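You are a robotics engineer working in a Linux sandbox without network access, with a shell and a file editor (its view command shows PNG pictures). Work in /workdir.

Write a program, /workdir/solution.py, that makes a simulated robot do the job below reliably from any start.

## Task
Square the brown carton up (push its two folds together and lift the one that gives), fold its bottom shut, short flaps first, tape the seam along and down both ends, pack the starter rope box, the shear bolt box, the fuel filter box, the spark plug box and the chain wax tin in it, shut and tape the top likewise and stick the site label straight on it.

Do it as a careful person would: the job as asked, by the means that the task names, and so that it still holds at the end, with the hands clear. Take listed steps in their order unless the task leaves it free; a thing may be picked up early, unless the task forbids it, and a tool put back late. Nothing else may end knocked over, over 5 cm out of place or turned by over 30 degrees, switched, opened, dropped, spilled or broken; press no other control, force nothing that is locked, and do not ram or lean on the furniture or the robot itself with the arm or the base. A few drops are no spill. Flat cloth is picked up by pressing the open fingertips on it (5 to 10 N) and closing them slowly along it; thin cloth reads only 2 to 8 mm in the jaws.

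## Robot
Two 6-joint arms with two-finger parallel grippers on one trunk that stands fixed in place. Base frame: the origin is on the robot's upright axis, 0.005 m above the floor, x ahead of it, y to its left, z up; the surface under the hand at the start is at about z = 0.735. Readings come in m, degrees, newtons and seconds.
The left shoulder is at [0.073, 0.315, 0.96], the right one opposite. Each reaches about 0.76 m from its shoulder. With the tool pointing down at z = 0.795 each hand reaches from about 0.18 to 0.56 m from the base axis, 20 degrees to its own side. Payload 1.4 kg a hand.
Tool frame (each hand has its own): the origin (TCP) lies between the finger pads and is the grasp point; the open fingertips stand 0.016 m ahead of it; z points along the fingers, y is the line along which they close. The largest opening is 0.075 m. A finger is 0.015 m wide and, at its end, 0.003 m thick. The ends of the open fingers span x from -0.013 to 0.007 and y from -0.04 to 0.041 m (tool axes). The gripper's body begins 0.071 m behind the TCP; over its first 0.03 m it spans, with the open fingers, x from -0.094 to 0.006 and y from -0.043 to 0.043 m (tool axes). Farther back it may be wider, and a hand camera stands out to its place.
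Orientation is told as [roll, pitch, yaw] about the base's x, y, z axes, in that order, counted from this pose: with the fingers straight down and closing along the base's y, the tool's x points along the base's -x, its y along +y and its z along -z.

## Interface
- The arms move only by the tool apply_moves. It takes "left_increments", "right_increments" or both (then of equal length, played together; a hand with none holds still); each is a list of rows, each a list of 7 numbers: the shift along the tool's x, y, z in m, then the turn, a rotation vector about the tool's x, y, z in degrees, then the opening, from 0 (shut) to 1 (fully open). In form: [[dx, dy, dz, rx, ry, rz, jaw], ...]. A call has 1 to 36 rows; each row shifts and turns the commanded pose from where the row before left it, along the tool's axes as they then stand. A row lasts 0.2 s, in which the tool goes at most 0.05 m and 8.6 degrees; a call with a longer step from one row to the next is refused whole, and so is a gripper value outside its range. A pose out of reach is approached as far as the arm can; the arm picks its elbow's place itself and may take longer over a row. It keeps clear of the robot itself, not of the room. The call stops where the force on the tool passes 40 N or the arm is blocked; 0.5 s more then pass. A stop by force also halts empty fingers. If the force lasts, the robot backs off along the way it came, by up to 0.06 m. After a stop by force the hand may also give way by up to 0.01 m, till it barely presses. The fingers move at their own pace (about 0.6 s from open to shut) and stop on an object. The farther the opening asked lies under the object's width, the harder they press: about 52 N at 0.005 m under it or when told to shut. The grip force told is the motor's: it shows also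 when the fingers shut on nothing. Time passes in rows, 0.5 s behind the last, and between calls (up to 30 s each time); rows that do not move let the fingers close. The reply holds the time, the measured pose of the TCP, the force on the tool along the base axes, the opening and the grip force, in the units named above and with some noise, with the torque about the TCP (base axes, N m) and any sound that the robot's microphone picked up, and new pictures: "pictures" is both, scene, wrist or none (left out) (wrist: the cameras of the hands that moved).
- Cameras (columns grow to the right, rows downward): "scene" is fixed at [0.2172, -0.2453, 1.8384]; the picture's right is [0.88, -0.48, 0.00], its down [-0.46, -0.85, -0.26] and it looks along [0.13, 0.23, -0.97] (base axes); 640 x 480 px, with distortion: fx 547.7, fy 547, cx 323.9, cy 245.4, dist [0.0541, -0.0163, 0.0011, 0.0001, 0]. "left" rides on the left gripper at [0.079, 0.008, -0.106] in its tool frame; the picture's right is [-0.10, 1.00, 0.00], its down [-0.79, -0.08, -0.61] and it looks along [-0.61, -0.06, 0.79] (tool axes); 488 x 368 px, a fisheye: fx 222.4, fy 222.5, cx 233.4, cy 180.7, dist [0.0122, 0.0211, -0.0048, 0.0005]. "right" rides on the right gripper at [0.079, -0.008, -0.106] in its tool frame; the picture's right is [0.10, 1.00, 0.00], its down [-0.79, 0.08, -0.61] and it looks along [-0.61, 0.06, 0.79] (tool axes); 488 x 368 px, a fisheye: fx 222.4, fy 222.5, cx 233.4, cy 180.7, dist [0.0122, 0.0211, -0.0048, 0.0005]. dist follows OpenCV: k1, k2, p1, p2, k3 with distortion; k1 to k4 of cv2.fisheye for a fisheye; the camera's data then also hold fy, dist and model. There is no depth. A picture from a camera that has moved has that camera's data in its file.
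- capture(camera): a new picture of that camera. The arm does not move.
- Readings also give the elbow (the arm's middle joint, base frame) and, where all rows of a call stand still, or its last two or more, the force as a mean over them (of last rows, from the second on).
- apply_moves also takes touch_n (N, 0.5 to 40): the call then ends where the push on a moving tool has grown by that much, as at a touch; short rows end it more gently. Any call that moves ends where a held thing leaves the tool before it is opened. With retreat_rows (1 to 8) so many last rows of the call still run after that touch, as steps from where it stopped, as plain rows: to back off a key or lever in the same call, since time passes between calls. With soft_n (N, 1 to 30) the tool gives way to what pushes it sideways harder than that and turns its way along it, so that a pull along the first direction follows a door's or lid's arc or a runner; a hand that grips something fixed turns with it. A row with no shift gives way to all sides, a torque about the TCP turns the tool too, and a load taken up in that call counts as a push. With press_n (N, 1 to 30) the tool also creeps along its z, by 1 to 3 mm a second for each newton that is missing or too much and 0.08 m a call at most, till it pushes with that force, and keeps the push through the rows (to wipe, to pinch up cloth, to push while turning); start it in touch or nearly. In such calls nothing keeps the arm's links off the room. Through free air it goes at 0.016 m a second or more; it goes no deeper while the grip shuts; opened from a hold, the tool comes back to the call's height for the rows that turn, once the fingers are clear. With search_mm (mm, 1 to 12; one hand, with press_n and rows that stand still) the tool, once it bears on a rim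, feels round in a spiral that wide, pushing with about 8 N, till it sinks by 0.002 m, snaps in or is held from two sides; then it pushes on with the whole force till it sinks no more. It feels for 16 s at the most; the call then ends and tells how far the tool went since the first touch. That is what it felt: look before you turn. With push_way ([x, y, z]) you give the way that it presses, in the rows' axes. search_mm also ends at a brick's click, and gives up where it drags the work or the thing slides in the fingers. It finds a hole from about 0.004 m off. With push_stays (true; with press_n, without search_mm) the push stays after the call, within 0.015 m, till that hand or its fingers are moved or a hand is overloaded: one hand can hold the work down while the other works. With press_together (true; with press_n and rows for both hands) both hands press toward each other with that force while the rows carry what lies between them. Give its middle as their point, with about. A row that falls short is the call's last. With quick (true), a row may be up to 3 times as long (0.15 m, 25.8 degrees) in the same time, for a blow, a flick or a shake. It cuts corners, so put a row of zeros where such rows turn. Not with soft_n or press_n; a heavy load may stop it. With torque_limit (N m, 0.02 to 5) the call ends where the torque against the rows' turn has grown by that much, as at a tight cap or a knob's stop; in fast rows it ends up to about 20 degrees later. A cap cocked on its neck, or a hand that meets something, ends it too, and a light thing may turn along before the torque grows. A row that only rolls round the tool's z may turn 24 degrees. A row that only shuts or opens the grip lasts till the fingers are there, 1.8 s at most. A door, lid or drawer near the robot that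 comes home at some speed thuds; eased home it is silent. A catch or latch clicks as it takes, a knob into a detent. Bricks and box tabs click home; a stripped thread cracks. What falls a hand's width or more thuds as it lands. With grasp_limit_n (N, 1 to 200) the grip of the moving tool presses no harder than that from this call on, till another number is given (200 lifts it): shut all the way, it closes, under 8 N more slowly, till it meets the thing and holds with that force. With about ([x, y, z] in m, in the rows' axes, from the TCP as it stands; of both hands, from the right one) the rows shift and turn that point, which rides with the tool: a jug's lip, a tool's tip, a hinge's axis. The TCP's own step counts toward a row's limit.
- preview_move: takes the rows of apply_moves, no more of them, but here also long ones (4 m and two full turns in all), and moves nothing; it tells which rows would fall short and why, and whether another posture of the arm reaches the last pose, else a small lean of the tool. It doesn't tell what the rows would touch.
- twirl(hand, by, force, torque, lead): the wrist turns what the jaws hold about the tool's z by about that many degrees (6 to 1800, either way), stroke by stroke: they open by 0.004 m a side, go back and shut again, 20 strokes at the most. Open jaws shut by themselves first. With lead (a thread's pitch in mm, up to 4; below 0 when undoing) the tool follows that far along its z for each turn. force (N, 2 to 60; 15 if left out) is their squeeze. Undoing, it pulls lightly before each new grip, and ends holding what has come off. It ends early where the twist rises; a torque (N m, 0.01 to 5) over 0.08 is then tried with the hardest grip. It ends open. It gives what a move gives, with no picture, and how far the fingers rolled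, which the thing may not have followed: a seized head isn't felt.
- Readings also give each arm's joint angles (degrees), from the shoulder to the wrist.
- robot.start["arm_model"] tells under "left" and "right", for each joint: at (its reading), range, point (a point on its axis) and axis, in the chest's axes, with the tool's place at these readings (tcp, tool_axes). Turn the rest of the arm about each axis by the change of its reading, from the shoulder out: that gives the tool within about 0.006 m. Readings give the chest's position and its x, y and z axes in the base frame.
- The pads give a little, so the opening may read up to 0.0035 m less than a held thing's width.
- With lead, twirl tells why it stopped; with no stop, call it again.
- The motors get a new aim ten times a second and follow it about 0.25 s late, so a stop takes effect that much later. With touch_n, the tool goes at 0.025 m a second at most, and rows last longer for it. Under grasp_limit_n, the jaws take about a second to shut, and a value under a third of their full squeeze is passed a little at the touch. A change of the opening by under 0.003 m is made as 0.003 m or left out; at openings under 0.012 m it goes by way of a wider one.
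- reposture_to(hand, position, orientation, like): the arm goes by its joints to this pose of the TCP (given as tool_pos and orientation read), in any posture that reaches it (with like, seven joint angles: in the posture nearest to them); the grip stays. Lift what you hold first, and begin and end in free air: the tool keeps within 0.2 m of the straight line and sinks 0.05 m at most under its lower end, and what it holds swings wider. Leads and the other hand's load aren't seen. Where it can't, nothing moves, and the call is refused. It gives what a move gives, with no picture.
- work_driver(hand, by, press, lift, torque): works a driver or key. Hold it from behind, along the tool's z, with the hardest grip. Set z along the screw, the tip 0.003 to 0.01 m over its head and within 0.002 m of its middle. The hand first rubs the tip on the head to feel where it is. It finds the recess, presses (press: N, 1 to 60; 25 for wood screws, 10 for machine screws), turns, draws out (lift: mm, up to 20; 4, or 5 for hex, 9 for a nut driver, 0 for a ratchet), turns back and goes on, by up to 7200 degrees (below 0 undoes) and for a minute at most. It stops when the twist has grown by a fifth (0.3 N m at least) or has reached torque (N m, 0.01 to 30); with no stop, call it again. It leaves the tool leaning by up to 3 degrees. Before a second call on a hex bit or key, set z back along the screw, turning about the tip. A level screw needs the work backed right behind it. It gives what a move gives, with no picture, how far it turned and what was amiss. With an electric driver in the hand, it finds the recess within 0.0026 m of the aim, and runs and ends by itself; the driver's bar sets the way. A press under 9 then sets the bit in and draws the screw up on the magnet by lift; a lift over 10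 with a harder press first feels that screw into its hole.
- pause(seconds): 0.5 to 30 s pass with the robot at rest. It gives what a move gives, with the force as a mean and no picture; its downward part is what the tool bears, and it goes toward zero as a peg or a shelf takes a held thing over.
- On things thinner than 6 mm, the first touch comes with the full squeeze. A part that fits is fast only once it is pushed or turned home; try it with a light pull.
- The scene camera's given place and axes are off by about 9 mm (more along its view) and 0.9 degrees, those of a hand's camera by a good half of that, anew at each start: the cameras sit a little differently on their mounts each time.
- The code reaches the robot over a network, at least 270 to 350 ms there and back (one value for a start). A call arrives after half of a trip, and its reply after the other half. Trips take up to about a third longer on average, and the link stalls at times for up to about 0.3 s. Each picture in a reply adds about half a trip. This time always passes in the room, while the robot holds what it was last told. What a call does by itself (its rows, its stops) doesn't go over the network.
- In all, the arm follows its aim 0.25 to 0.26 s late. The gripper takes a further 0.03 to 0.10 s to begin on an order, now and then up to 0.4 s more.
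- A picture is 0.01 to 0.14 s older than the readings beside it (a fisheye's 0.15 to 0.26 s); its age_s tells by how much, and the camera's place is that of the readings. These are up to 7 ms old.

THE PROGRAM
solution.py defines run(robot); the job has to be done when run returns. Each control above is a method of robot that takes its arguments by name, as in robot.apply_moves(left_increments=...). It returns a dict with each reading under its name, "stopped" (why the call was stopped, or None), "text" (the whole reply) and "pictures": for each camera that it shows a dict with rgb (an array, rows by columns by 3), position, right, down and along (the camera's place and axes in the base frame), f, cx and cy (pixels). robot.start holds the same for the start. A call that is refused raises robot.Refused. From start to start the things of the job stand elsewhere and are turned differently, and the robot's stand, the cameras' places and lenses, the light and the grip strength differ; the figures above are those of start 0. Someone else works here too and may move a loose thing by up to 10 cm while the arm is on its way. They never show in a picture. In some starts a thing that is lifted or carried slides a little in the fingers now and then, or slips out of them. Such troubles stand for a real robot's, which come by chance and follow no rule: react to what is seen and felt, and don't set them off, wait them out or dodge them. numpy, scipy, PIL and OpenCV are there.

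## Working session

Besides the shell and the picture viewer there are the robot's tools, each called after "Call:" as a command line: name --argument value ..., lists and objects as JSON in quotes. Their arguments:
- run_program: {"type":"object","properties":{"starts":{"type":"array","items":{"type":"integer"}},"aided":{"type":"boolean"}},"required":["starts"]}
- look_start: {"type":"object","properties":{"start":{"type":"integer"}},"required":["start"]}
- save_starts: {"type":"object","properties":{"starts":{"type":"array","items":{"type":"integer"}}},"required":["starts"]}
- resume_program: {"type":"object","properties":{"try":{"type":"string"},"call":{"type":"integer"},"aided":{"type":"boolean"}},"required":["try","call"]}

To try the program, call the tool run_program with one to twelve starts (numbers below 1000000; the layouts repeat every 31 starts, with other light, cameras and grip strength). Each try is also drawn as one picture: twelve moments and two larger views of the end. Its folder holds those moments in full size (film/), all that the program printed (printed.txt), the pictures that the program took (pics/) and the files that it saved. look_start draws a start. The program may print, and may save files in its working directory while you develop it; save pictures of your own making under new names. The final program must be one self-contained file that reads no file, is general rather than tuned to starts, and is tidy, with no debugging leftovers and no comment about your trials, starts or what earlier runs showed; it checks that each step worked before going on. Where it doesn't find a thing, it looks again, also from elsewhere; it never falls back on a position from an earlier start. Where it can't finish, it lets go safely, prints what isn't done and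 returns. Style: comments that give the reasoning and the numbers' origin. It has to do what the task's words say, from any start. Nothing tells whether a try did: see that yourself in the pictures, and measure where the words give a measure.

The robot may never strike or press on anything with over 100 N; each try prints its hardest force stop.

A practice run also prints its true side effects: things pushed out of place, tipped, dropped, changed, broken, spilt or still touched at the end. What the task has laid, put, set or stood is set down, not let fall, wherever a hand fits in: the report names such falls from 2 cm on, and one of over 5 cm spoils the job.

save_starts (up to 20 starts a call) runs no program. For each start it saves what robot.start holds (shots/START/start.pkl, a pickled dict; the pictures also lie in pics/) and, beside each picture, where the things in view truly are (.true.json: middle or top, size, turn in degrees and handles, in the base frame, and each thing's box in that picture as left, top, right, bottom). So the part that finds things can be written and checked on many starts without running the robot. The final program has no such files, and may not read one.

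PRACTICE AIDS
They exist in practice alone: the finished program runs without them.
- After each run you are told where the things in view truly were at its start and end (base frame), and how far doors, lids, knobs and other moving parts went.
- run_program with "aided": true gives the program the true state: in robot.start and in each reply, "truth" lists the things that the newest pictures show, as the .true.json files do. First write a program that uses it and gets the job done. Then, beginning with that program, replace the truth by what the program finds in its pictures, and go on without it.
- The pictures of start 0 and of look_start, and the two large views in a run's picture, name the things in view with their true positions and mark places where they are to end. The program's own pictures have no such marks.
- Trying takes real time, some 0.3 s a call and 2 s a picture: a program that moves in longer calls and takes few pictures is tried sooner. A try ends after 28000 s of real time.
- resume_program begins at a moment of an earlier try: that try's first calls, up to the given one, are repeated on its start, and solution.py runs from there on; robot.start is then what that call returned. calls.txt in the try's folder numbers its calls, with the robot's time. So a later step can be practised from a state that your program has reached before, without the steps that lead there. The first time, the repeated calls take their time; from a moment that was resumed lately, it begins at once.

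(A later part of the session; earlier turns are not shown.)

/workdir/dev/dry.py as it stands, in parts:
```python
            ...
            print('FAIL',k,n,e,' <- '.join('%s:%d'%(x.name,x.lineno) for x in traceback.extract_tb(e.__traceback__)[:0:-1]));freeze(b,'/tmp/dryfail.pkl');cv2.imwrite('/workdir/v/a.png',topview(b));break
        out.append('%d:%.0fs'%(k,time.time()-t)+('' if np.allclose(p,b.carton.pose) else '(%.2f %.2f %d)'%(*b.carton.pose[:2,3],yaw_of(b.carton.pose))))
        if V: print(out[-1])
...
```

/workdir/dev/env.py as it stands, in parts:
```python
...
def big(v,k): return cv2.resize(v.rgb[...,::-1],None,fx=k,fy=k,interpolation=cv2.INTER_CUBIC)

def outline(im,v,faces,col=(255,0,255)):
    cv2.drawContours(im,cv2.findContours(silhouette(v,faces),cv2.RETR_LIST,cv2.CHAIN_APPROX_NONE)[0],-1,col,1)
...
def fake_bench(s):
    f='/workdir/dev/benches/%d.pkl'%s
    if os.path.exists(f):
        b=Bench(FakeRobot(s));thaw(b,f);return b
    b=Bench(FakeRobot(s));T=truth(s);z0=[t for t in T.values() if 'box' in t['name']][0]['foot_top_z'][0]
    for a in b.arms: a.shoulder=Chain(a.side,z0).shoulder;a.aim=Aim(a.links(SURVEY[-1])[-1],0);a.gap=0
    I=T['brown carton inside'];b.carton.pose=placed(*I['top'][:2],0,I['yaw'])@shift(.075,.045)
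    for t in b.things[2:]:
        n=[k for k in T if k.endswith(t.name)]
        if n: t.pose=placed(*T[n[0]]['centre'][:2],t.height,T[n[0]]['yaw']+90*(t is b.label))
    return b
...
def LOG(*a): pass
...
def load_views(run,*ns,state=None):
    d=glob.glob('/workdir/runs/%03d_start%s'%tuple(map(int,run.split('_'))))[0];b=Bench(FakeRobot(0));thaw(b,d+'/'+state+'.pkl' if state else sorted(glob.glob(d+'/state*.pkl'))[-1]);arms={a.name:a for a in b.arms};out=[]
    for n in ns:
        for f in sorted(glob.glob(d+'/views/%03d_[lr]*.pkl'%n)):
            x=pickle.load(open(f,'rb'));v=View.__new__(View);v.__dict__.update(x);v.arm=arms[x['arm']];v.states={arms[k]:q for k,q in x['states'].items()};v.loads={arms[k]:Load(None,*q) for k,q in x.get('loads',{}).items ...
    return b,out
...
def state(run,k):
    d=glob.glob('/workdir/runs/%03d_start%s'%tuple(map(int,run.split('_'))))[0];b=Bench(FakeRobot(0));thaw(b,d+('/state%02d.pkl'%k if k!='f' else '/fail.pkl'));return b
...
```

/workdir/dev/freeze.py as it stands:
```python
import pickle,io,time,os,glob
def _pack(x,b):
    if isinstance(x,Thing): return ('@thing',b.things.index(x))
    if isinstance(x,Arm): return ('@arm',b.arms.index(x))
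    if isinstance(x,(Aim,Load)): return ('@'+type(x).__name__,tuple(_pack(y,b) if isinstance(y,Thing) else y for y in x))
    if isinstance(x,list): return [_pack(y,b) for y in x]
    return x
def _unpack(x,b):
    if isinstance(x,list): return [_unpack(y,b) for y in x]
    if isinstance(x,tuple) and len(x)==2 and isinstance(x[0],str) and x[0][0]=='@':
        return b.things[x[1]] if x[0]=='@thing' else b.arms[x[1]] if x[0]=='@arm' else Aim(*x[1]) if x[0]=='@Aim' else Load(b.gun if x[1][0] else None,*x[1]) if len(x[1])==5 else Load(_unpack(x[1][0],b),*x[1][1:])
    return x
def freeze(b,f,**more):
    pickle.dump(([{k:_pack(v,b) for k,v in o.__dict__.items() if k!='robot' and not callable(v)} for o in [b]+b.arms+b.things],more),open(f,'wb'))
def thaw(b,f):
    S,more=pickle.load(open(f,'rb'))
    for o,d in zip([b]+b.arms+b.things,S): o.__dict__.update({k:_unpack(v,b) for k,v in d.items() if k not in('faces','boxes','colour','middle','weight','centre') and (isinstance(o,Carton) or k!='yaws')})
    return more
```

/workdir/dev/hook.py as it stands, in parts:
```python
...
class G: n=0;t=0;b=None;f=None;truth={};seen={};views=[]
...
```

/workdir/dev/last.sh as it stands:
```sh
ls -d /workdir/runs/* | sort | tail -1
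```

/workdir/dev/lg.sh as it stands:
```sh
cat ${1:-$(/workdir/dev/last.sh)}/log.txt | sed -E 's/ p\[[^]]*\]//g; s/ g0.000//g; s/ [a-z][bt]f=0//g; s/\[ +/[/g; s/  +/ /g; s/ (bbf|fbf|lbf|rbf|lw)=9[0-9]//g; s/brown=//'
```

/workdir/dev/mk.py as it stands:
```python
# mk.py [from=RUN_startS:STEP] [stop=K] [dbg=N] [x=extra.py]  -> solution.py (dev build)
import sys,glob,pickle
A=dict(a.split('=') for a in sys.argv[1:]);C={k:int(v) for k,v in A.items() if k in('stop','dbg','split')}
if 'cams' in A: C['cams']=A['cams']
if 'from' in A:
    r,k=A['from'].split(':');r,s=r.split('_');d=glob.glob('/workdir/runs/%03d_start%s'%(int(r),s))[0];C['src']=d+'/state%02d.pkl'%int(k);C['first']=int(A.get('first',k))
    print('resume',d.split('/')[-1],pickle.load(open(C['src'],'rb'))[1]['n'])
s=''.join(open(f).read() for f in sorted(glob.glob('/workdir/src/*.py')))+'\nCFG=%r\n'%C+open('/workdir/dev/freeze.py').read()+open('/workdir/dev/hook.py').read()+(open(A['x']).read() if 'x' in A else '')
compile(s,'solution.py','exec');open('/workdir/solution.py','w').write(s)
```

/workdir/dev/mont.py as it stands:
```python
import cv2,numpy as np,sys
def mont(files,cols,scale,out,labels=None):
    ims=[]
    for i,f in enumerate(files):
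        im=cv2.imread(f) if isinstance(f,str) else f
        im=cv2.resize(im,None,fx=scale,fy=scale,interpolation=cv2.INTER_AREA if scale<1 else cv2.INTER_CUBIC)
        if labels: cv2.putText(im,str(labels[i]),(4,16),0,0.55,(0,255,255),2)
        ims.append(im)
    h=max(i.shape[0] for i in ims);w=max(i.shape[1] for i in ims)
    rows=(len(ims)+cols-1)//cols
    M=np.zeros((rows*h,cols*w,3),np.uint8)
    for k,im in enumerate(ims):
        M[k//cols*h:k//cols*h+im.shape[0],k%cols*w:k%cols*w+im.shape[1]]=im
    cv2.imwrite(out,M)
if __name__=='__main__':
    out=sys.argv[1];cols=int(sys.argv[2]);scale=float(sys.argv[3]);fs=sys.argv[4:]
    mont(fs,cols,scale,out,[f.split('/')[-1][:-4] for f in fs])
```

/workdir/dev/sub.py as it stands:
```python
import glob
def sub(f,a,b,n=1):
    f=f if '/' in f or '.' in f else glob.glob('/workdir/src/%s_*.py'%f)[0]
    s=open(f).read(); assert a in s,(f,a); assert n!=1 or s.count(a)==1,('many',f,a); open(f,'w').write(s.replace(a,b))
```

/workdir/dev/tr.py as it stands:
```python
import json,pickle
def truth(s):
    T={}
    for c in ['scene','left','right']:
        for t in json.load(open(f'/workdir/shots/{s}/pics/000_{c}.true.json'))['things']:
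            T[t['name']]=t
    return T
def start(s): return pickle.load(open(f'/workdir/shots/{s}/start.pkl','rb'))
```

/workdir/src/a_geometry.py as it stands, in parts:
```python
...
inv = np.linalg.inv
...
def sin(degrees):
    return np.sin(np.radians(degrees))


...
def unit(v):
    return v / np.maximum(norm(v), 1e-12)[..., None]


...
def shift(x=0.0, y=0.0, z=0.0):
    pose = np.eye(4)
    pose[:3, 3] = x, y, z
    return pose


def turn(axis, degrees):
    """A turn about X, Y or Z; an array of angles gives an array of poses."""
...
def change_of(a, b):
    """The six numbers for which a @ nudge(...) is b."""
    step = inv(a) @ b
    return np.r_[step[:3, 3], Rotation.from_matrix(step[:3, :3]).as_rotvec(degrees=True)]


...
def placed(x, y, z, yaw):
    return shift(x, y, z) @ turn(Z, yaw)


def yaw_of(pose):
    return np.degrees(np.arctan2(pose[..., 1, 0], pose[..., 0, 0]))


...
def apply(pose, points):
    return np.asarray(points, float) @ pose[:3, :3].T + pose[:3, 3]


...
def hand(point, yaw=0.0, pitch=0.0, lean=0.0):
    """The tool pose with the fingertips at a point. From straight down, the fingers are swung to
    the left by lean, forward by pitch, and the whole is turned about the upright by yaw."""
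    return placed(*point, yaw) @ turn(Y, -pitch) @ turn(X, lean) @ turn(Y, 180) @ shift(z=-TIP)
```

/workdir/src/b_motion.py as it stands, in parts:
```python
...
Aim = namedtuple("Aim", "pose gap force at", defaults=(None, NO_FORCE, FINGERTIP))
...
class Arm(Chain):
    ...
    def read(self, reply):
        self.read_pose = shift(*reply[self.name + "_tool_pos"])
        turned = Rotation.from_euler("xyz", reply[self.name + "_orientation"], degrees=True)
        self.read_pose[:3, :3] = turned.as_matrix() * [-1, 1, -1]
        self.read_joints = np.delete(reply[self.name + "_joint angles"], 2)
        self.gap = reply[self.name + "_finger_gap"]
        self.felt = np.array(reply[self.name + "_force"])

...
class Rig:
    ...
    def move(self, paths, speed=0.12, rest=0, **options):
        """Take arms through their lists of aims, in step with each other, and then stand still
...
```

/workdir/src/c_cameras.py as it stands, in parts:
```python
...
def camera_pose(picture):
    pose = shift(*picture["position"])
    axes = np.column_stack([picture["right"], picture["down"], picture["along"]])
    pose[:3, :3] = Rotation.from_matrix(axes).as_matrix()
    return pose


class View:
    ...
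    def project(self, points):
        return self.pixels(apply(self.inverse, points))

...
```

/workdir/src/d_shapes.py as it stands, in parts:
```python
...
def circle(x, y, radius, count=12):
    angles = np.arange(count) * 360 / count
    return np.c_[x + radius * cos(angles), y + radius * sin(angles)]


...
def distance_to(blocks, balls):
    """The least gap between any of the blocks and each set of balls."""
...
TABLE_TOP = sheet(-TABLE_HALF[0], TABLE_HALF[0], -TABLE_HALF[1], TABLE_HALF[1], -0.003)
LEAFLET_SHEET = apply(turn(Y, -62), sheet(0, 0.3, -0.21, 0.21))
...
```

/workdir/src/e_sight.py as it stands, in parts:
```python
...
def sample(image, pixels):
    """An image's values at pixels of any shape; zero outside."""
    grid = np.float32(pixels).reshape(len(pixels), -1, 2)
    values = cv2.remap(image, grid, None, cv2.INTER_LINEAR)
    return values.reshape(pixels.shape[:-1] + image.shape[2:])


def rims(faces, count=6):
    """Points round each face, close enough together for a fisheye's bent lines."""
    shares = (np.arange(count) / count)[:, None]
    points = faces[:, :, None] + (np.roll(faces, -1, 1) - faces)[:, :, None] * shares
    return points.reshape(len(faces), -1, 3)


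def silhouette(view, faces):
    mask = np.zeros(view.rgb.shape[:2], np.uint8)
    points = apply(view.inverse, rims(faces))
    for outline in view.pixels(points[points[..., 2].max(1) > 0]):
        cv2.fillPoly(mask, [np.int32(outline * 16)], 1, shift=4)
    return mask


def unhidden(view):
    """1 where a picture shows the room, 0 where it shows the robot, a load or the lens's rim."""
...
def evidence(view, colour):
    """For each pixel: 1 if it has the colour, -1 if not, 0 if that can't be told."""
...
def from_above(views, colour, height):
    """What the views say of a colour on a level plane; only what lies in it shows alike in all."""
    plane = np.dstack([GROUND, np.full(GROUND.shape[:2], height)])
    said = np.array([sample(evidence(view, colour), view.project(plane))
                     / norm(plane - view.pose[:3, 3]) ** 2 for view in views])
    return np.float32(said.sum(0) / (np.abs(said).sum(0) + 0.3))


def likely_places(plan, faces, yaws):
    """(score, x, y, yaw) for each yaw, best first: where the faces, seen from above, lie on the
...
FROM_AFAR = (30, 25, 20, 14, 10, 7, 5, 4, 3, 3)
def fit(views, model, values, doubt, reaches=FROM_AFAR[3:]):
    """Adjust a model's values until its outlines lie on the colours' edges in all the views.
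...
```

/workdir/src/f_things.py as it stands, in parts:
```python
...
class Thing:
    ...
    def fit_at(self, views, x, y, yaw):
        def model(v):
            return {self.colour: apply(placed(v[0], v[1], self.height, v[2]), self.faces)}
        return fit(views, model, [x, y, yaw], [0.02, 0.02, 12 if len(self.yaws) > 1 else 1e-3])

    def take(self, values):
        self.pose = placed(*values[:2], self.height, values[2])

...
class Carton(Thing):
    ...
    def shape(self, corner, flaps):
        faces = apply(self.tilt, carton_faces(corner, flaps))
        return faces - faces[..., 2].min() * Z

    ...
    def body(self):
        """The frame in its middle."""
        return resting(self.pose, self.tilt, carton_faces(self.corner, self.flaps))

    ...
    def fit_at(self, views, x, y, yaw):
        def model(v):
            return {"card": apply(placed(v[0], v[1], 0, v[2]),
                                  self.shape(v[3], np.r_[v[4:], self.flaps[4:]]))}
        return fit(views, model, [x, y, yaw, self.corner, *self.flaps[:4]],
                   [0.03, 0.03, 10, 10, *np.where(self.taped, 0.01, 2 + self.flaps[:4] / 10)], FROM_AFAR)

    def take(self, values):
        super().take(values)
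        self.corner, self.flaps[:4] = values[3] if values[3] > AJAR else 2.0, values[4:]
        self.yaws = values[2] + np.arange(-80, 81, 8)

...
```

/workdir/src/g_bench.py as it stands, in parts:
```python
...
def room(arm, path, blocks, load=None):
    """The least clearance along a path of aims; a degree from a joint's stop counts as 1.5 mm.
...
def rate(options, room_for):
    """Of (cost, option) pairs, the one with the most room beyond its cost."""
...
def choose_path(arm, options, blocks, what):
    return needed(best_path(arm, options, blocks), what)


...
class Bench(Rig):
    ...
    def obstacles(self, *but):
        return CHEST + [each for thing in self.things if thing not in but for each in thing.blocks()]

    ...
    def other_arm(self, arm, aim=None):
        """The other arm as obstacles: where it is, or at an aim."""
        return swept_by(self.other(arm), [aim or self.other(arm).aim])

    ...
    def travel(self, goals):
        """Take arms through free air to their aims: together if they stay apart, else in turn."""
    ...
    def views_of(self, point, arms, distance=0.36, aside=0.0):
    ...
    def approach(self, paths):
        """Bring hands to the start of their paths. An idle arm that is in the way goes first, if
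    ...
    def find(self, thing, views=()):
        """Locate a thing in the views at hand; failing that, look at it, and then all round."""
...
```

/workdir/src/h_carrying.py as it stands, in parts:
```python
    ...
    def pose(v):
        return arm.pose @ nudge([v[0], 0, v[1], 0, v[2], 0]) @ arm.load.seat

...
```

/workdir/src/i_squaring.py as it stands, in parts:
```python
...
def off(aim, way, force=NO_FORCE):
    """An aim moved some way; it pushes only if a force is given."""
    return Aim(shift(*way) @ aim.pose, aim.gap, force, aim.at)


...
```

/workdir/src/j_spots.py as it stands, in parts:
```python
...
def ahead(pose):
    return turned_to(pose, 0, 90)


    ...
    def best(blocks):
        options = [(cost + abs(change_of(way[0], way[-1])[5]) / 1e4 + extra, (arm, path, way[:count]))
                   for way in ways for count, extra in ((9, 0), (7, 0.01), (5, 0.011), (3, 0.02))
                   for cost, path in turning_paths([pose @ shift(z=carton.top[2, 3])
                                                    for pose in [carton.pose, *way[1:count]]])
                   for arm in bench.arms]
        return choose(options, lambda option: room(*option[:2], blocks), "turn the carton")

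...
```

View /workdir/v/a.png

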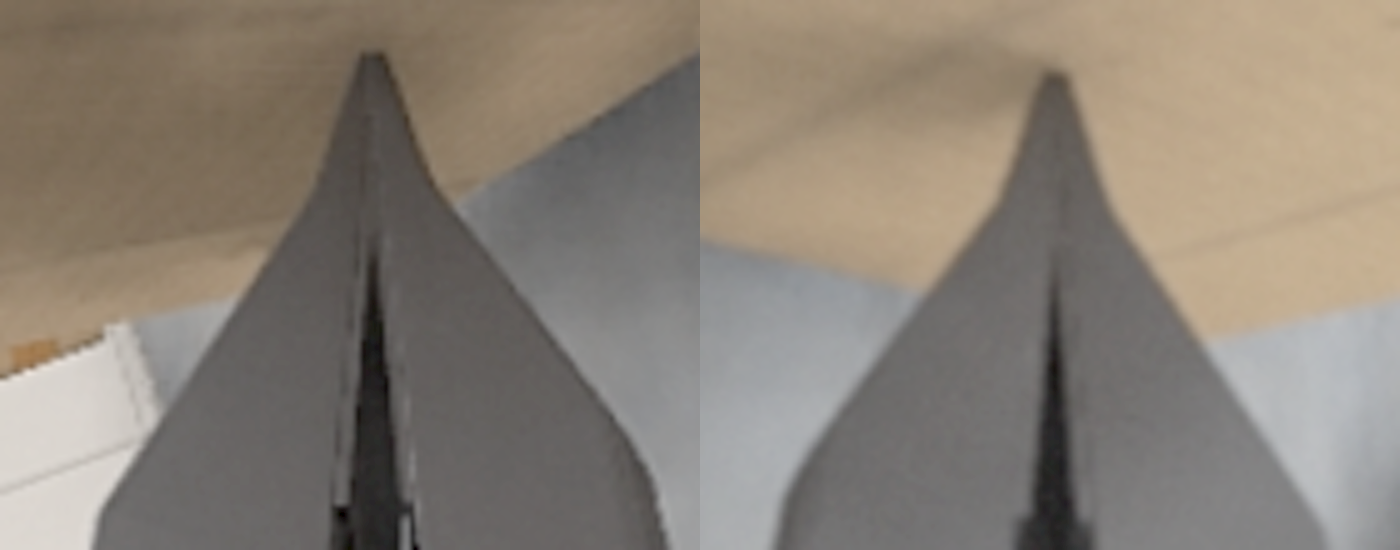

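```bash
cd /workdir; cat > dev/x_mu.py <<'EOF'
def extra(b):
    a=b.left;p=apply(b.carton.pose,[-.12,0,.009]);R=Aim(hand(apply(b.carton.pose,[.13,0,.012]),20,20,0),0)
    b.travel({b.right:off(R,.05*Z)});b.move({b.right:[R,R._replace(force=-18*Z)]},speed=.05)
    for lean,gap in ((0,0),(8,0),(35,0),(0,.012)):
        row=[]
        for pitch in (-20,0,10,22,35,45):
            def path(yaw,s):
                H=lambda z:placed(*p+z*Z,yaw)@turn(X,s*lean)@hand([0,0,0],0,pitch)
                return [Aim(H(.03),gap),Aim(H(.007*abs(sin(pitch))),gap)]
            P=rate([(abs(y+45)/2e4,path(y,s)) for y in range(-150,100,15) for s in (1,-1)],lambda P:room(a,P,b.obstacles(b.carton)+b.other_arm(a))-.012).option
            if not P: row.append('   --  ');continue
            b.travel({a:P[0]});y=unit(P[1].pose[:3,1]*[1,1,0]);out=[]
            for d in (np.cross(y,Z),y):
                F=[]
                for aim,f in ((P[0],0),(P[1],8)):
                    b.move({a:[aim,off(aim,0*d,-f*Z),off(aim,-.01*d,-f*Z),off(aim,.018*d,-f*Z)]},speed=.05);f1=a.felt@d;t=a.tip
                    b.move({a:[off(aim,-.018*d,-f*Z)]},speed=.05);F.append((a.felt@d-f1)/2);s=(t-a.tip)@d
                b.move({a:[Aim(a.pose),P[0]]});out.append('%.2f(%d)'%((F[1]-F[0])/8,s*1e3))
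            row.append('/'.join(out))
        LOG(lean,gap,*row)
EOF
python3 dev/mk.py from=85_29:1 stop=1 dbg=0 x=dev/x_mu.py; python3 - <<'EOF'
exec(open('/workdir/dev/env.py').read())
for s in (6,20,29,0):
    b=fake_bench(s);p=apply(b.carton.pose,[-.12,0,.009]);print(s,p,distance_to(b.obstacles(b.carton),np.r_[p,0][None]))
EOF
python3 dev/mk.py from=82_20:1 stop=1 dbg=0 x=dev/x_mu.py
```

```text
resume 085_start29 18
6 [ 0.332 -0.083  0.009] 0.13164020595095993
20 [0.403 0.029 0.009] 0.10630275021523306
29 [ 0.365 -0.044  0.009] 0.13505730943576263
0 [0.471 0.135 0.009] 0.09939435889656678
resume 082_start20 18
```

Call:
resume_program --try "082_start20" --call 18

```text
start 20: the program ran to its end; ended at 368 s after 138 calls; force stops 0; side effects: sp carton back is still touched; picture: runs/090_start20/film.png
truly, at the start (base frame, m): brown carton middle [0.407, -0.016, 0.738], turned -91.0 degrees; starter rope box middle [0.445, 0.27, 0.748], turned 92.0 degrees; brown carton inside top [0.363, -0.015, 0.815], turned -91.0 degrees; shear bolt box middle [0.314, 0.344, 0.751], turned -160.0 degrees; fuel filter box middle [0.381, 0.162, 0.755], turned -12.0 degrees; spark plug box middle [0.392, 0.389, 0.749], turned 100.0 degrees; chain wax tin middle [0.289, -0.526, 0.754], turned -5.0 degrees; site label middle [0.517, 0.196, 0.811], turned -91.0 degrees; brown carton back bottom flap middle [0.315, -0.164, 0.747], turned to 0.0 degrees (shut 90.0, open 0.0); brown carton front bottom flap middle [0.319, -0.014, 0.738], turned to 0.0 degrees (shut 90.0, open 0.0); brown carton back wall middle [0.404, -0.166, 0.747], turned to 178.0 degrees (shut 90.0, open 0.0); brown carton left bottom flap middle [0.323, 0.021, 0.744],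 turned to 0.0 degrees (shut 90.0, open 0.0); brown carton left wall middle [0.408, 0.019, 0.744], turned to 2.0 degrees (shut 90.0, open 0.0); brown carton back top flap middle [0.493, -0.168, 0.747], turned to 0.0 degrees (shut 90.0, open 0.0); brown carton front top flap middle [0.496, -0.018, 0.738], turned to 0.0 degrees (shut 90.0, open 0.0); brown carton left top flap middle [0.493, 0.017, 0.744], turned to 0.0 degrees (shut 90.0, open 0.0)
truly, at the end (base frame, m): brown carton middle [0.423, -0.024, 0.742], turned -100.0 degrees; starter rope box middle [0.445, 0.27, 0.748], turned 92.0 degrees; brown carton inside top [0.379, -0.019, 0.818], turned -100.0 degrees; shear bolt box middle [0.314, 0.344, 0.751], turned -160.0 degrees; fuel filter box middle [0.381, 0.162, 0.755], turned -12.0 degrees; spark plug box middle [0.392, 0.389, 0.749], turned 100.0 degrees; chain wax tin middle [0.289, -0.526, 0.754], turned -5.0 degrees; site label middle [0.517, 0.196, 0.811], turned -91.0 degrees; brown carton right wall middle [0.391, -0.207, 0.738], turned to 2.0 degrees (shut 90.0, open 0.0); brown carton left wall middle [0.429, 0.01, 0.75], turned to 2.0 degrees (shut 90.0, open 0.0); brown carton back wall middle [0.397, -0.172, 0.746], turned to 178.0 degrees (shut 90.0, open 0.0); brown carton left bottom flap middle [0.345, 0.025, 0.75], turned to 0.0 degrees (shut 90.0, open 0.0); brown carton right bottom flap middle [0.308, -0.192, 0.738], turned to 0.1 degrees (shut 90.0, open 0.0); brown carton front bottom flap middle [0.335, -0.009, 0.742], turned to 0.0 degrees (shut 90.0, open 0.0); brown carton back bottom flap middle [0.31, -0.157, 0.746], turned to 0.0 degrees (shut 90.0, open 0.0); brown carton back top flap middle [0.485, -0.187, 0.746],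 turned to 0.0 degrees (shut 90.0, open 0.0)
truly, parts that move: brown carton back bottom flap turns from 90 (shut) to 0 (open) degrees: 0 at the start, 0 to 0 on the way, 0 at the end; brown carton front bottom flap turns from 90 (shut) to 0 (open) degrees: 0 at the start, 0 to 0 on the way, 0 at the end; brown carton back wall turns from 90 (shut) to 0 (open) degrees: 178 at the start, 178 to 178 on the way, 178 at the end; brown carton left bottom flap turns from 90 (shut) to 0 (open) degrees: 0 at the start, 0 to 0 on the way, 0 at the end; brown carton left wall turns from 90 (shut) to 0 (open) degrees: 2 at the start, 2 to 2 on the way, 2 at the end; brown carton back top flap turns from 90 (shut) to 0 (open) degrees: 0 at the start, 0 to 0 on the way, 0 at the end; brown carton front top flap turns from 90 (shut) to 0 (open) degrees: 0 at the start, 0 to 0 on the way, -0 at the end; brown carton left top flap turns from 90 (shut) to 0 (open) degrees: 0 at the start, 0 to 0 on the way, 0 at the end
FAIL a move ended early (out of reach)
```

```bash
cd /workdir; cat $(dev/last.sh)/log.txt | cut -c1-200
```

```text
0 0 0.34(3)/0.13(1) -0.01(0)/0.34(3) 0.08(0)/0.58(3) 0.22(1)/0.20(3) 0.29(9)/0.43(3) 0.22(27)/0.30(3)
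8 0 0.39(2)/0.16(1) -0.02(0)/0.38(3) -0.01(0)/0.29(4) 0.08(1)/0.38(4) 0.35(10)/0.38(4) -0.12(35)/-0.06(34)
  !! #154 {'left hand out of reach, approached as far as the arm can': 'row 6 (row 6: the arm would meet the other arm; short by 0.009 m and 0.0 degrees)'} |l e[-3 11  1] 0d F[-2  6  1] g0 |r e[-15  -
  FAILED #155 a move ended early (out of reach)
move:316 <- _mv:2343 <- extra:2408 <- run:2380
  > fail #156 t=367 |l e[0 0 0] 0d F[0 1 0] g0 |r e[-15  -3  -3] 3d F[-1  0 24] g0 
```

```bash
cd /workdir; cat > dev/x_tip2.py <<'EOF'
def extra(b):
  c=b.carton
  for tau,roll in ((20,90),(20,0),(20,45),(20,-45),(14,0),(28,90),(28,45),(28,0),(40,0)):
    b.find(c,b.views_of(c.body[:3,3],b.arms))
    def paths(arm):
        for psi in range(0,70,10):
            A=hand(0*Z,0,psi,-arm.side*(90-tau))@turn(Z,-arm.side*roll)
            at=lambda out,z,F=0:Aim(ahead(c.pose)@shift(-.02,arm.side*(.116+out),.079+z-.003*arm.side)@A,0,-arm.side*F*ahead(c.pose)[:3,1])
            yield abs(psi-40)/1e4,[at(.04,.03),at(.015,0),at(0,0),*[at(0,z,F) for F in (3.5,6,9) for z in (0,.02,0)],at(0,0),at(.04,.03)]
    try: P={a:choose_path(a,paths(a),b.obstacles(c),'x') for a in b.arms};b.approach(P)
    except Failed: continue
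    out=[]
    for sl in (slice(0,5),slice(5,8),slice(8,11),slice(11,99)):
        b.move({a:p[sl] for a,p in P.items()},speed=.04,pictures='scene');out.append([int(G.seen[n]['centre'][2]*1e3)-815 for n in('left wall','right wall') if n in G.seen]+[int(G.seen['back wall']['centre'][2]*1e3)-892,180-int(G.seen['back wall']['now'])])
    LOG('TEST',tau,roll,out)
EOF
python3 dev/mk.py from=82_20:2 stop=2 dbg=1 cams=wrist x=dev/x_tip2.py
```

```text
resume 082_start20 51
```

Call:
resume_program --try "082_start20" --call 51 --aided true

```text
start 20: the program ran to its end; ended at 343 s after 53 calls; force stops 0; side effects: none; picture: runs/091_start20/film.png
truly, at the start (base frame, m): brown carton middle [0.407, -0.016, 0.738], turned -91.0 degrees; starter rope box middle [0.445, 0.27, 0.748], turned 92.0 degrees; brown carton inside top [0.363, -0.015, 0.815], turned -91.0 degrees; shear bolt box middle [0.314, 0.344, 0.751], turned -160.0 degrees; fuel filter box middle [0.381, 0.162, 0.755], turned -12.0 degrees; spark plug box middle [0.392, 0.389, 0.749], turned 100.0 degrees; chain wax tin middle [0.289, -0.526, 0.754], turned -5.0 degrees; site label middle [0.517, 0.196, 0.811], turned -91.0 degrees; brown carton back bottom flap middle [0.315, -0.164, 0.747], turned to 0.0 degrees (shut 90.0, open 0.0); brown carton front bottom flap middle [0.319, -0.014, 0.738], turned to 0.0 degrees (shut 90.0, open 0.0); brown carton back wall middle [0.404, -0.166, 0.747], turned to 178.0 degrees (shut 90.0, open 0.0); brown carton left bottom flap middle [0.323, 0.021, 0.744], turned to 0.0 degrees (shut 90.0, open 0.0); brown carton left wall middle [0.408, 0.019, 0.744], turned to 2.0 degrees (shut 90.0, open 0.0); brown carton back top flap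 middle [0.493, -0.168, 0.747], turned to 0.0 degrees (shut 90.0, open 0.0); brown carton front top flap middle [0.496, -0.018, 0.738], turned to 0.0 degrees (shut 90.0, open 0.0); brown carton left top flap middle [0.493, 0.017, 0.744], turned to 0.0 degrees (shut 90.0, open 0.0)
truly, at the end (base frame, m): brown carton middle [0.384, -0.026, 0.738], turned -81.0 degrees; starter rope box middle [0.445, 0.27, 0.748], turned 92.0 degrees; shear bolt box middle [0.314, 0.344, 0.751], turned -160.0 degrees; fuel filter box middle [0.52, 0.369, 0.755], turned 9.0 degrees; spark plug box middle [0.392, 0.389, 0.749], turned 100.0 degrees; chain wax tin middle [0.289, -0.526, 0.754], turned -5.0 degrees; site label middle [0.517, 0.196, 0.811], turned -91.0 degrees; brown carton left wall middle [0.372, 0.049, 0.807], turned to 61.4 degrees (shut 90.0, open 0.0); brown carton right wall middle [0.408, -0.172, 0.805], turned to 61.4 degrees (shut 90.0, open 0.0); brown carton left bottom flap middle [0.288, 0.035, 0.806], turned to 0.6 degrees (shut 90.0, open 0.0); brown carton right bottom flap middle [0.324, -0.185, 0.805], turned to -0.0 degrees (shut 90.0, open 0.0); brown carton left top flap middle [0.455, 0.062, 0.807], turned to 0.0 degrees (shut 90.0, open 0.0); brown carton back wall middle [0.395, -0.097, 0.873], turned to 118.6 degrees (shut 90.0, open 0.0); brown carton right top flap middle [0.491, -0.158, 0.805], turned to -0.0 degrees (shut 90.0, open 0.0); brown carton back bottom flap middle [0.308, -0.111, 0.873], turned to 0.3 degrees (shut 90.0, open 0.0); brown carton front bottom flap middle [0.296, -0.041, 0.739], turned to 1.0 degrees (shut 90.0, open 0.0)
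truly, parts that move: brown carton back bottom flap turns from 90 (shut) to 0 (open) degrees: 0 at the start, 0 to 0.3 on the way, 0.3 at the end; brown carton front bottom flap turns from 90 (shut) to 0 (open) degrees: 0 at the start, 0 to 1.3 on the way, 1 at the end; brown carton back wall turns from 90 (shut) to 0 (open) degrees: 178 at the start, 58 to 178 on the way, 118.6 at the end; brown carton left bottom flap turns from 90 (shut) to 0 (open) degrees: 0 at the start, 0 to 0.7 on the way, 0.6 at the end; brown carton left wall turns from 90 (shut) to 0 (open) degrees: 2 at the start, 2 to 122 on the way, 61.4 at the end; brown carton back top flap turns from 90 (shut) to 0 (open) degrees: 0 at the start, 0 to 0 on the way, 0 at the end; brown carton front top flap turns from 90 (shut) to 0 (open) degrees: 0 at the start, 0 to 0 on the way, 0 at the end; brown carton left top flap turns from 90 (shut) to 0 (open) degrees: 0 at the start, 0 to 0 on the way, 0 at the end
```

```bash
cd /workdir; sh dev/lg.sh | grep -v fit
```

```text
 FAILED #53 there is no room to x
TEST 20 0 [[12, 21, 15, 82], [14, 21, 17, 84], [14, 20, 16, 85], [-1, -1, -2, 82]]
TEST 20 45 [[10, 16, 11, 82], [11, 16, 12, 81], [9, 16, 11, 80], [-1, -2, -3, 79]]
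TEST 20 -45 [[-2, 22, 8, 71], [1, 53, 23, 59], [-2, 68, 28, 53], [-6, -7, -13, 67]]
TEST 14 0 [[8, 9, 7, 82], [10, 14, 11, 86], [12, 14, 13, 87], [-1, -1, -2, 82]]
 FAILED #83 there is no room to x
TEST 28 45 [[-2, 19, 6, 71], [-4, 31, 7, 58], [-8, 35, 3, 49], [-12, -14, -26, 56]]
TEST 28 0 [[-4, 19, 3, 64], [-5, 37, 10, 56], [-9, 45, 9, 47], [-11, -13, -24, 58]]
TEST 40 0 [[-4, 10, -2, 65], [-7, 17, -3, 57], [-9, 43, 7, 47], [-8, -10, -19, 62]]
== END #104 t=342
```

```bash
cd /workdir; python3 - <<'EOF'
import sys;sys.path.insert(0,'/workdir/dev')
from sub import sub
sub('j','''    for first, less, roll in itertools.product((42, 28, 14), (50, 25, 0), (90, 72, 55)):
        yield (50 - less) / 2e4 + (90 - roll) / 5000, [
            Aim(tip @ hand(0 * Z, 0, first - less * angle / 90, -arm.side * 54) @ turn(Z, -arm.side * roll), 0,
                arm.side * force *''','''    for first, less, (slant, squeeze, cost) in itertools.product((50, 35, 20), (60, 35, 10), WALL_GRIPS):
        yield (60 - less) / 2e4 + cost, [
            Aim(tip @ hand(0 * Z, 0, first - less * angle / 90, arm.side * (slant - 90)), 0,
                arm.side * force * squeeze *''')
sub('j','(0, 0, 6, 0)','(0, 0, 1, 0)');sub('j','0.02, 6, 0)','0.02, 1, 0)');sub('j','0.002, 6, 0)','0.002, 1, 0)');sub('j','-0.001, 6, 0)','-0.001, 0.8, 0)')
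sub('j','''def tipping_paths(''','''# Only a fingertip's very end is rubber. Slanted by more than 30 degrees it meets the card with its
# slippery shell, and has to be pushed in hard. The slant, the squeeze and the cost of each:
WALL_GRIPS = [(19, 6, 0), (25, 7, 0.003), (32, 11, 0.01), (40, 12, 0.012)]


def tipping_paths(''')
EOF
cat > dev/ovl.py <<'EOF'
# ovl.py RUN_START state thing n1,n2 : overlay believed thing on views + evidence
exec(open('/workdir/dev/env.py').read())
ims=[]
for a in zip(*[iter(sys.argv[1:])]*4):
  b,V=load_views(a[0],*map(int,a[3].split(',')),state=a[1]);t=[t for t in b.things if a[2] in t.name][0]
  for v in V:
    im=big(v,1);e=evidence(v,t.colour);e=cv2.cvtColor(np.uint8(127+127*e),cv2.COLOR_GRAY2BGR)
    for i in (im,e):
        if t.pose is not None: outline(i,v,apply(t.pose,t.faces))
        ims.append(np.ascontiguousarray(i[::-1,::-1]))
mont(ims,min(4,len(ims)),.8,'/workdir/v/a.png')
EOF
python3 dev/ovl.py 85_8 state03 carton 55 85_2 state03 carton 51
```

```text
(no output)
```

View /workdir/v/a.png

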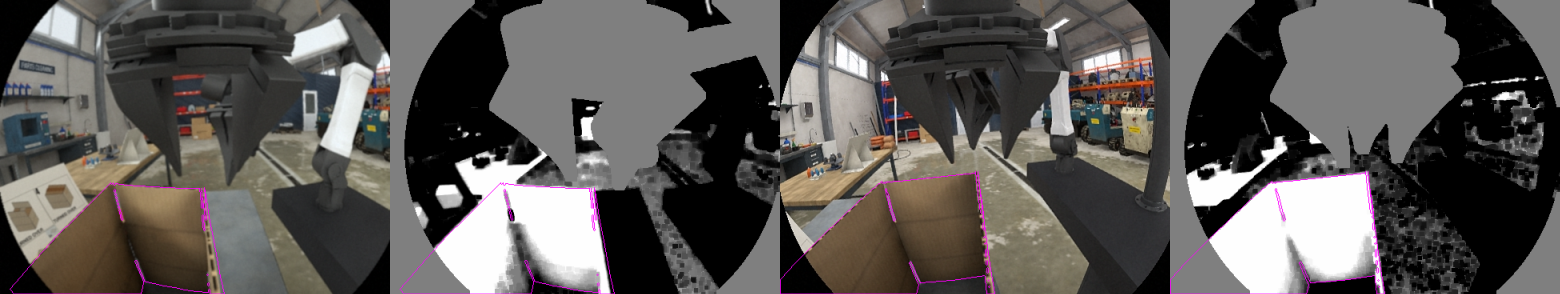

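```bash
cd /workdir; cat > /tmp/s.py <<'EOF'
exec(open('/workdir/dev/env.py').read())
b,V=load_views('85_1',*range(1,35),state='fail');t=b.goods[2];t.pose=placed(.689,.197,0,-79);ims=[]
for v in V:
    c=v.project(t.pose[:3,3])
    if sample(unhidden(v),c[None,None])[0,0]:
        im=big(v,1);ims.append(cv2.resize(cv2.getRectSubPix(im,(110,110),tuple(map(float,c))),(190,190))[::-1,::-1].copy())
mont(ims[:16],8,1,'/workdir/v/a.png');print(t.fit_at(V[:18],.689,.197,-79))
EOF
python3 /tmp/s.py
```

```text
Fit(values=array([  0.682,   0.195, -79.194]), match=np.float64(0.7582200504046175), shown=np.float64(1907.5990044241428), doubt=array([0.001, 0.001, 1.609]))
```

View /workdir/v/a.png

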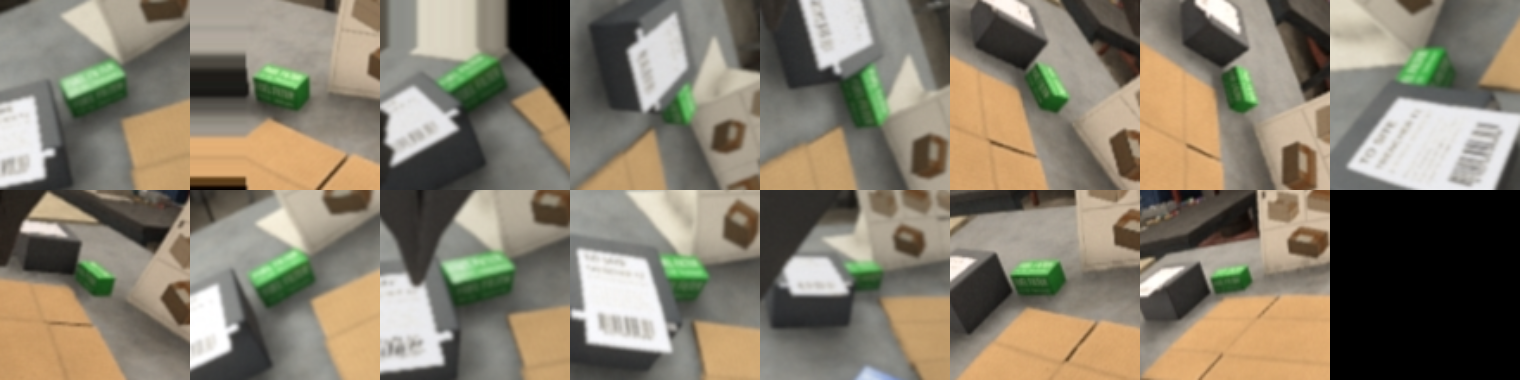

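```bash
cd /workdir; ls -d runs/042*; cat > /tmp/s.py <<'EOF'
exec(open('/workdir/dev/env.py').read())
print([k for k in truth(0) if 'carton' not in k])
for s in (0,2,5,6,8,14,20,24,29,1):
    b=fake_bench(s) if s!=1 else state('85_1','f');T=truth(s);k=[k for k in T if 'leaf' in k or 'sheet' in k or 'instr' in k]
    o=[change_of(b.table,b.leaflet.pose)[[0,1,5]]]
    if k: L=placed(*T[k[0]]['centre'][:2],0,T[k[0]]['yaw']);o+=[change_of(L,b.leaflet.pose)[[0,1,5]],change_of(L,b.table)[[0,1,5]]]
    print(s,*o)
EOF
python3 /tmp/s.py
```

```text
runs/042_start14
runs/042_start2
runs/042_start20
runs/042_start24
runs/042_start29
runs/042_start6
['starter rope box', 'shear bolt box', 'fuel filter box', 'spark plug box', 'chain wax tin', 'site label', 'red tape gun']
0 [ 0.1   0.01 10.39]
2 [ 0.089 -0.001  0.064]
5 [ 0.108  0.099 -1.13 ]
6 [ 0.129  0.004 -0.765]
8 [ 0.052 -0.011 -7.661]
14 [ 0.114  0.121 -8.747]
20 [ 0.087  0.001 -0.069]
24 [ 0.09   0.001 -0.37 ]
29 [  0.079   0.112 -10.167]
1 [ 0.107 -0.065  9.307]
```

```bash
cd /workdir; cat >> dev/env.py <<'EOF'
def scene_px(p,P):
    R=np.array([p['right'],p['down'],p['along']]);q=(np.asarray(P,float)-p['position'])@R.T;u=q[...,:2]/q[...,2:];r=np.minimum((u**2).sum(-1,keepdims=True),1)
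    return u*(1+p['dist'][0]*r+p['dist'][1]*r*r)*[p['f'],p['fy']]+[p['cx'],p['cy']]
def scene_overlay(s,b):
    p=start(s)['pictures']['scene'];im=np.ascontiguousarray(p['rgb'][...,::-1]);z=(.96-b.left.shoulder[2,3])*Z
    for F in (apply(b.table,TABLE_TOP),apply(b.leaflet.pose,LEAFLET_SHEET)): cv2.polylines(im,[np.int32(scene_px(p,rims(F)[0]+z))],True,(255,0,255),2)
    return im
EOF
cat > /tmp/s.py <<'EOF'
exec(open('/workdir/dev/env.py').read())
S=(0,2,5,6,8,14,29,1)
mont([scene_overlay(s,fake_bench(s) if s!=1 else state('85_1','f')) for s in S],4,.6,'v/a.png',list(map(str,S)))
EOF
python3 /tmp/s.py
```

```text
(no output)
```

View /workdir/v/a.png

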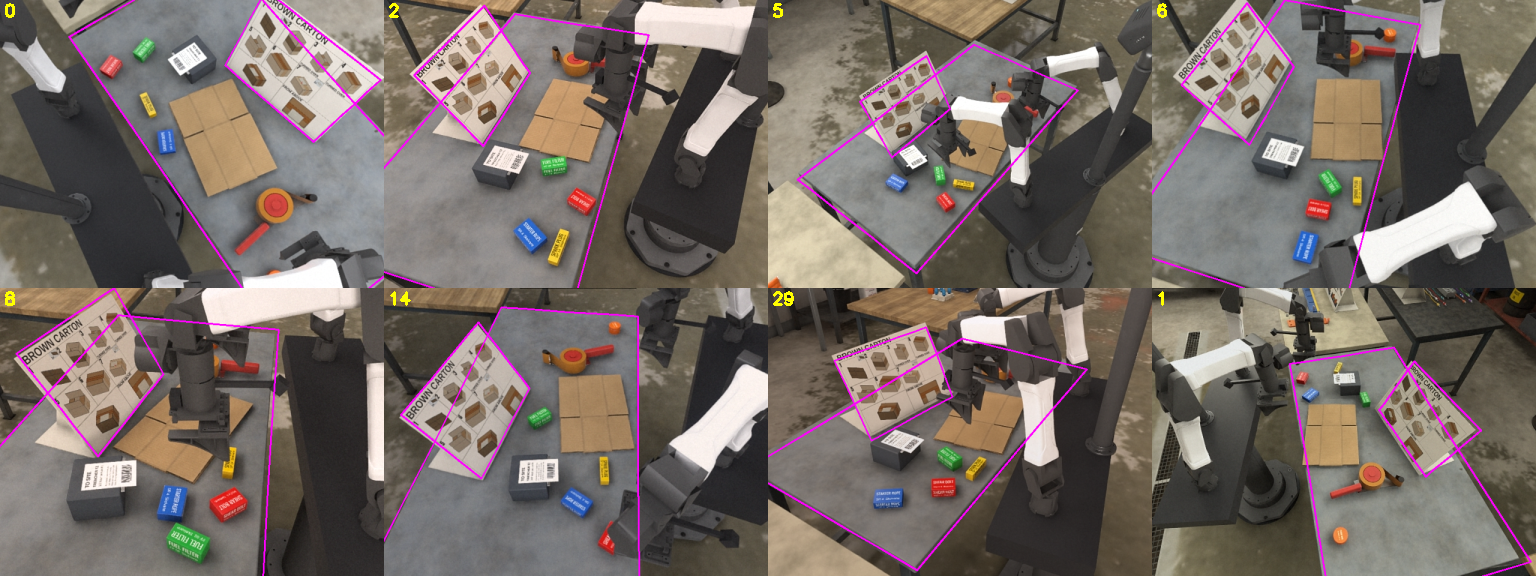

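```bash
cd /workdir; cat > dev/mkbench.py <<'EOF'
exec(open('/workdir/dev/env.py').read())
class SV(View):
    def __init__(s,p,z):
        s.rgb=p['rgb'];s.p=p;s.focal=np.array([p['f'],p['fy']]);s.pose=shift(z=-z)@camera_pose(p);s.inverse=inv(s.pose)
    def pixels(s,q):
        u=q[...,:2]/np.maximum(q[...,2:],.05);r=np.minimum((u**2).sum(-1,keepdims=True),1);p=s.p
        return u*(1+p['dist'][0]*r+p['dist'][1]*r*r)*s.focal+[p['cx'],p['cy']]
ims=[];lab=[]
for s in range(31):
    if os.path.exists('dev/benches/%d.pkl'%s) and s in (0,2,5,6,8,14,20,24,29): continue
    if os.path.exists('dev/benches/%d.pkl'%s): os.remove('dev/benches/%d.pkl'%s)
    b=fake_bench(s);v=SV(start(s)['pictures']['scene'],.96-b.left.shoulder[2,3])
    P=np.vstack([t.pose[:3,3]*[1,1,0]+np.c_[circle(0,0,.075),np.zeros(12)] for t in b.goods if t.pose is not None]);c=sample(v.rgb,v.project(P)).astype(float);grey=np.median(c[c.min(1)>40],0)
    v.maps={'hsv':cv2.cvtColor(np.float32(cv2.blur(v.rgb,(2,2))/grey),cv2.COLOR_RGB2HSV),'unhidden':np.ones(v.rgb.shape[:2],np.uint8)}
    h=v.maps['hsv'];v.maps['table']=np.float32(np.where((h[...,1]<.1)&(h[...,2]>.65)&(h[...,2]<1.3),1,np.where((h[...,1]>.3)|(h[...,2]>1.3),0,-1)))
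    pl=from_above([v],'table',0);best=None
    for _,x,y,yaw in likely_places(pl,TABLE_TOP,range(-24,25,3))[:4]:
        f=fit([v],lambda u:{'table':apply(placed(u[0],u[1],0,u[2]),TABLE_TOP)},[x,y,yaw],[.05,.05,3],FROM_AFAR)
        if not best or f.match>best.match: best=f
    b.table=placed(*best.values[:2],0,best.values[2]);W=cv2.morphologyEx(np.float32(np.where((h[...,2]>1.2)&(h[...,1]<.25),1,-1)),cv2.MORPH_CLOSE,np.ones((5,5)));W[(h[...,1]>.27)]=0;v.maps['white']=W
    C=[b.table@placed(x,y,0,a) for x in np.arange(.04,.15,.02) for y in np.arange(-.14,.15,.02) for a in range(-12,13,4)]
    L=max(C,key=lambda p:(W*silhouette(v,apply(p,LEAFLET_SHEET))).sum());f=b.leaflet.fit_at([v],*L[:2,3],yaw_of(L));b.leaflet.take(f.values)
    print(s,'%.2f %.2f'%(best.match,f.match),change_of(b.table,b.leaflet.pose)[[0,1,5]],[t.name for t in b.things if t.pose is None])
    freeze(b,'dev/benches/%d.pkl'%s);ims.append(scene_overlay(s,b));lab.append(str(s))
mont(ims,6,.4,'v/a.png',lab)
EOF
python3 dev/mkbench.py
```

```text
1 0.53 0.73 [ 0.11  -0.072  9.361] ['tape gun']
3 0.60 0.66 [ 0.095  0.027 -3.433] ['tape gun']
4 0.75 0.39 [ 0.07   0.104 -4.216] []
7 0.27 0.21 [ 0.023  0.13  -9.854] ['tape gun']
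9 0.67 0.80 [ 0.094 -0.047 -0.581] []
10 0.75 0.84 [ 0.089 -0.006 -0.697] ['tape gun']
11 0.00 0.04 [  0.132   0.119 -11.461] ['tape gun']
12 0.47 0.66 [0.096 0.006 1.761] ['tape gun']
13 0.53 0.57 [ 0.13   0.034 -3.098] []
15 0.37 0.45 [0.099 0.004 1.935] ['tape gun']
16 0.53 0.29 [ 0.087  0.095 -5.594] []
17 0.56 0.59 [ 0.049 -0.022  1.741] ['tape gun']
18 0.55 0.93 [ 0.118 -0.025 -3.511] []
19 0.44 0.75 [ 0.103  0.036 -5.042] ['tape gun']
21 0.41 0.74 [0.082 0.013 0.741] []
22 0.50 0.58 [ 0.087  0.007 -0.221] []
23 0.72 0.45 [ 0.128 -0.023  7.782] ['tape gun']
25 0.57 0.68 [ 0.084 -0.09  -5.583] ['tape gun']
26 0.69 0.80 [ 0.047  0.029 10.257] ['tape gun']
27 0.71 0.88 [ 0.132  0.047 -1.051] []
28 0.46 0.60 [  0.123   0.106 -12.112] ['tape gun']
30 0.67 0.13 [ 0.052 -0.087  7.597] ['tape gun']
```

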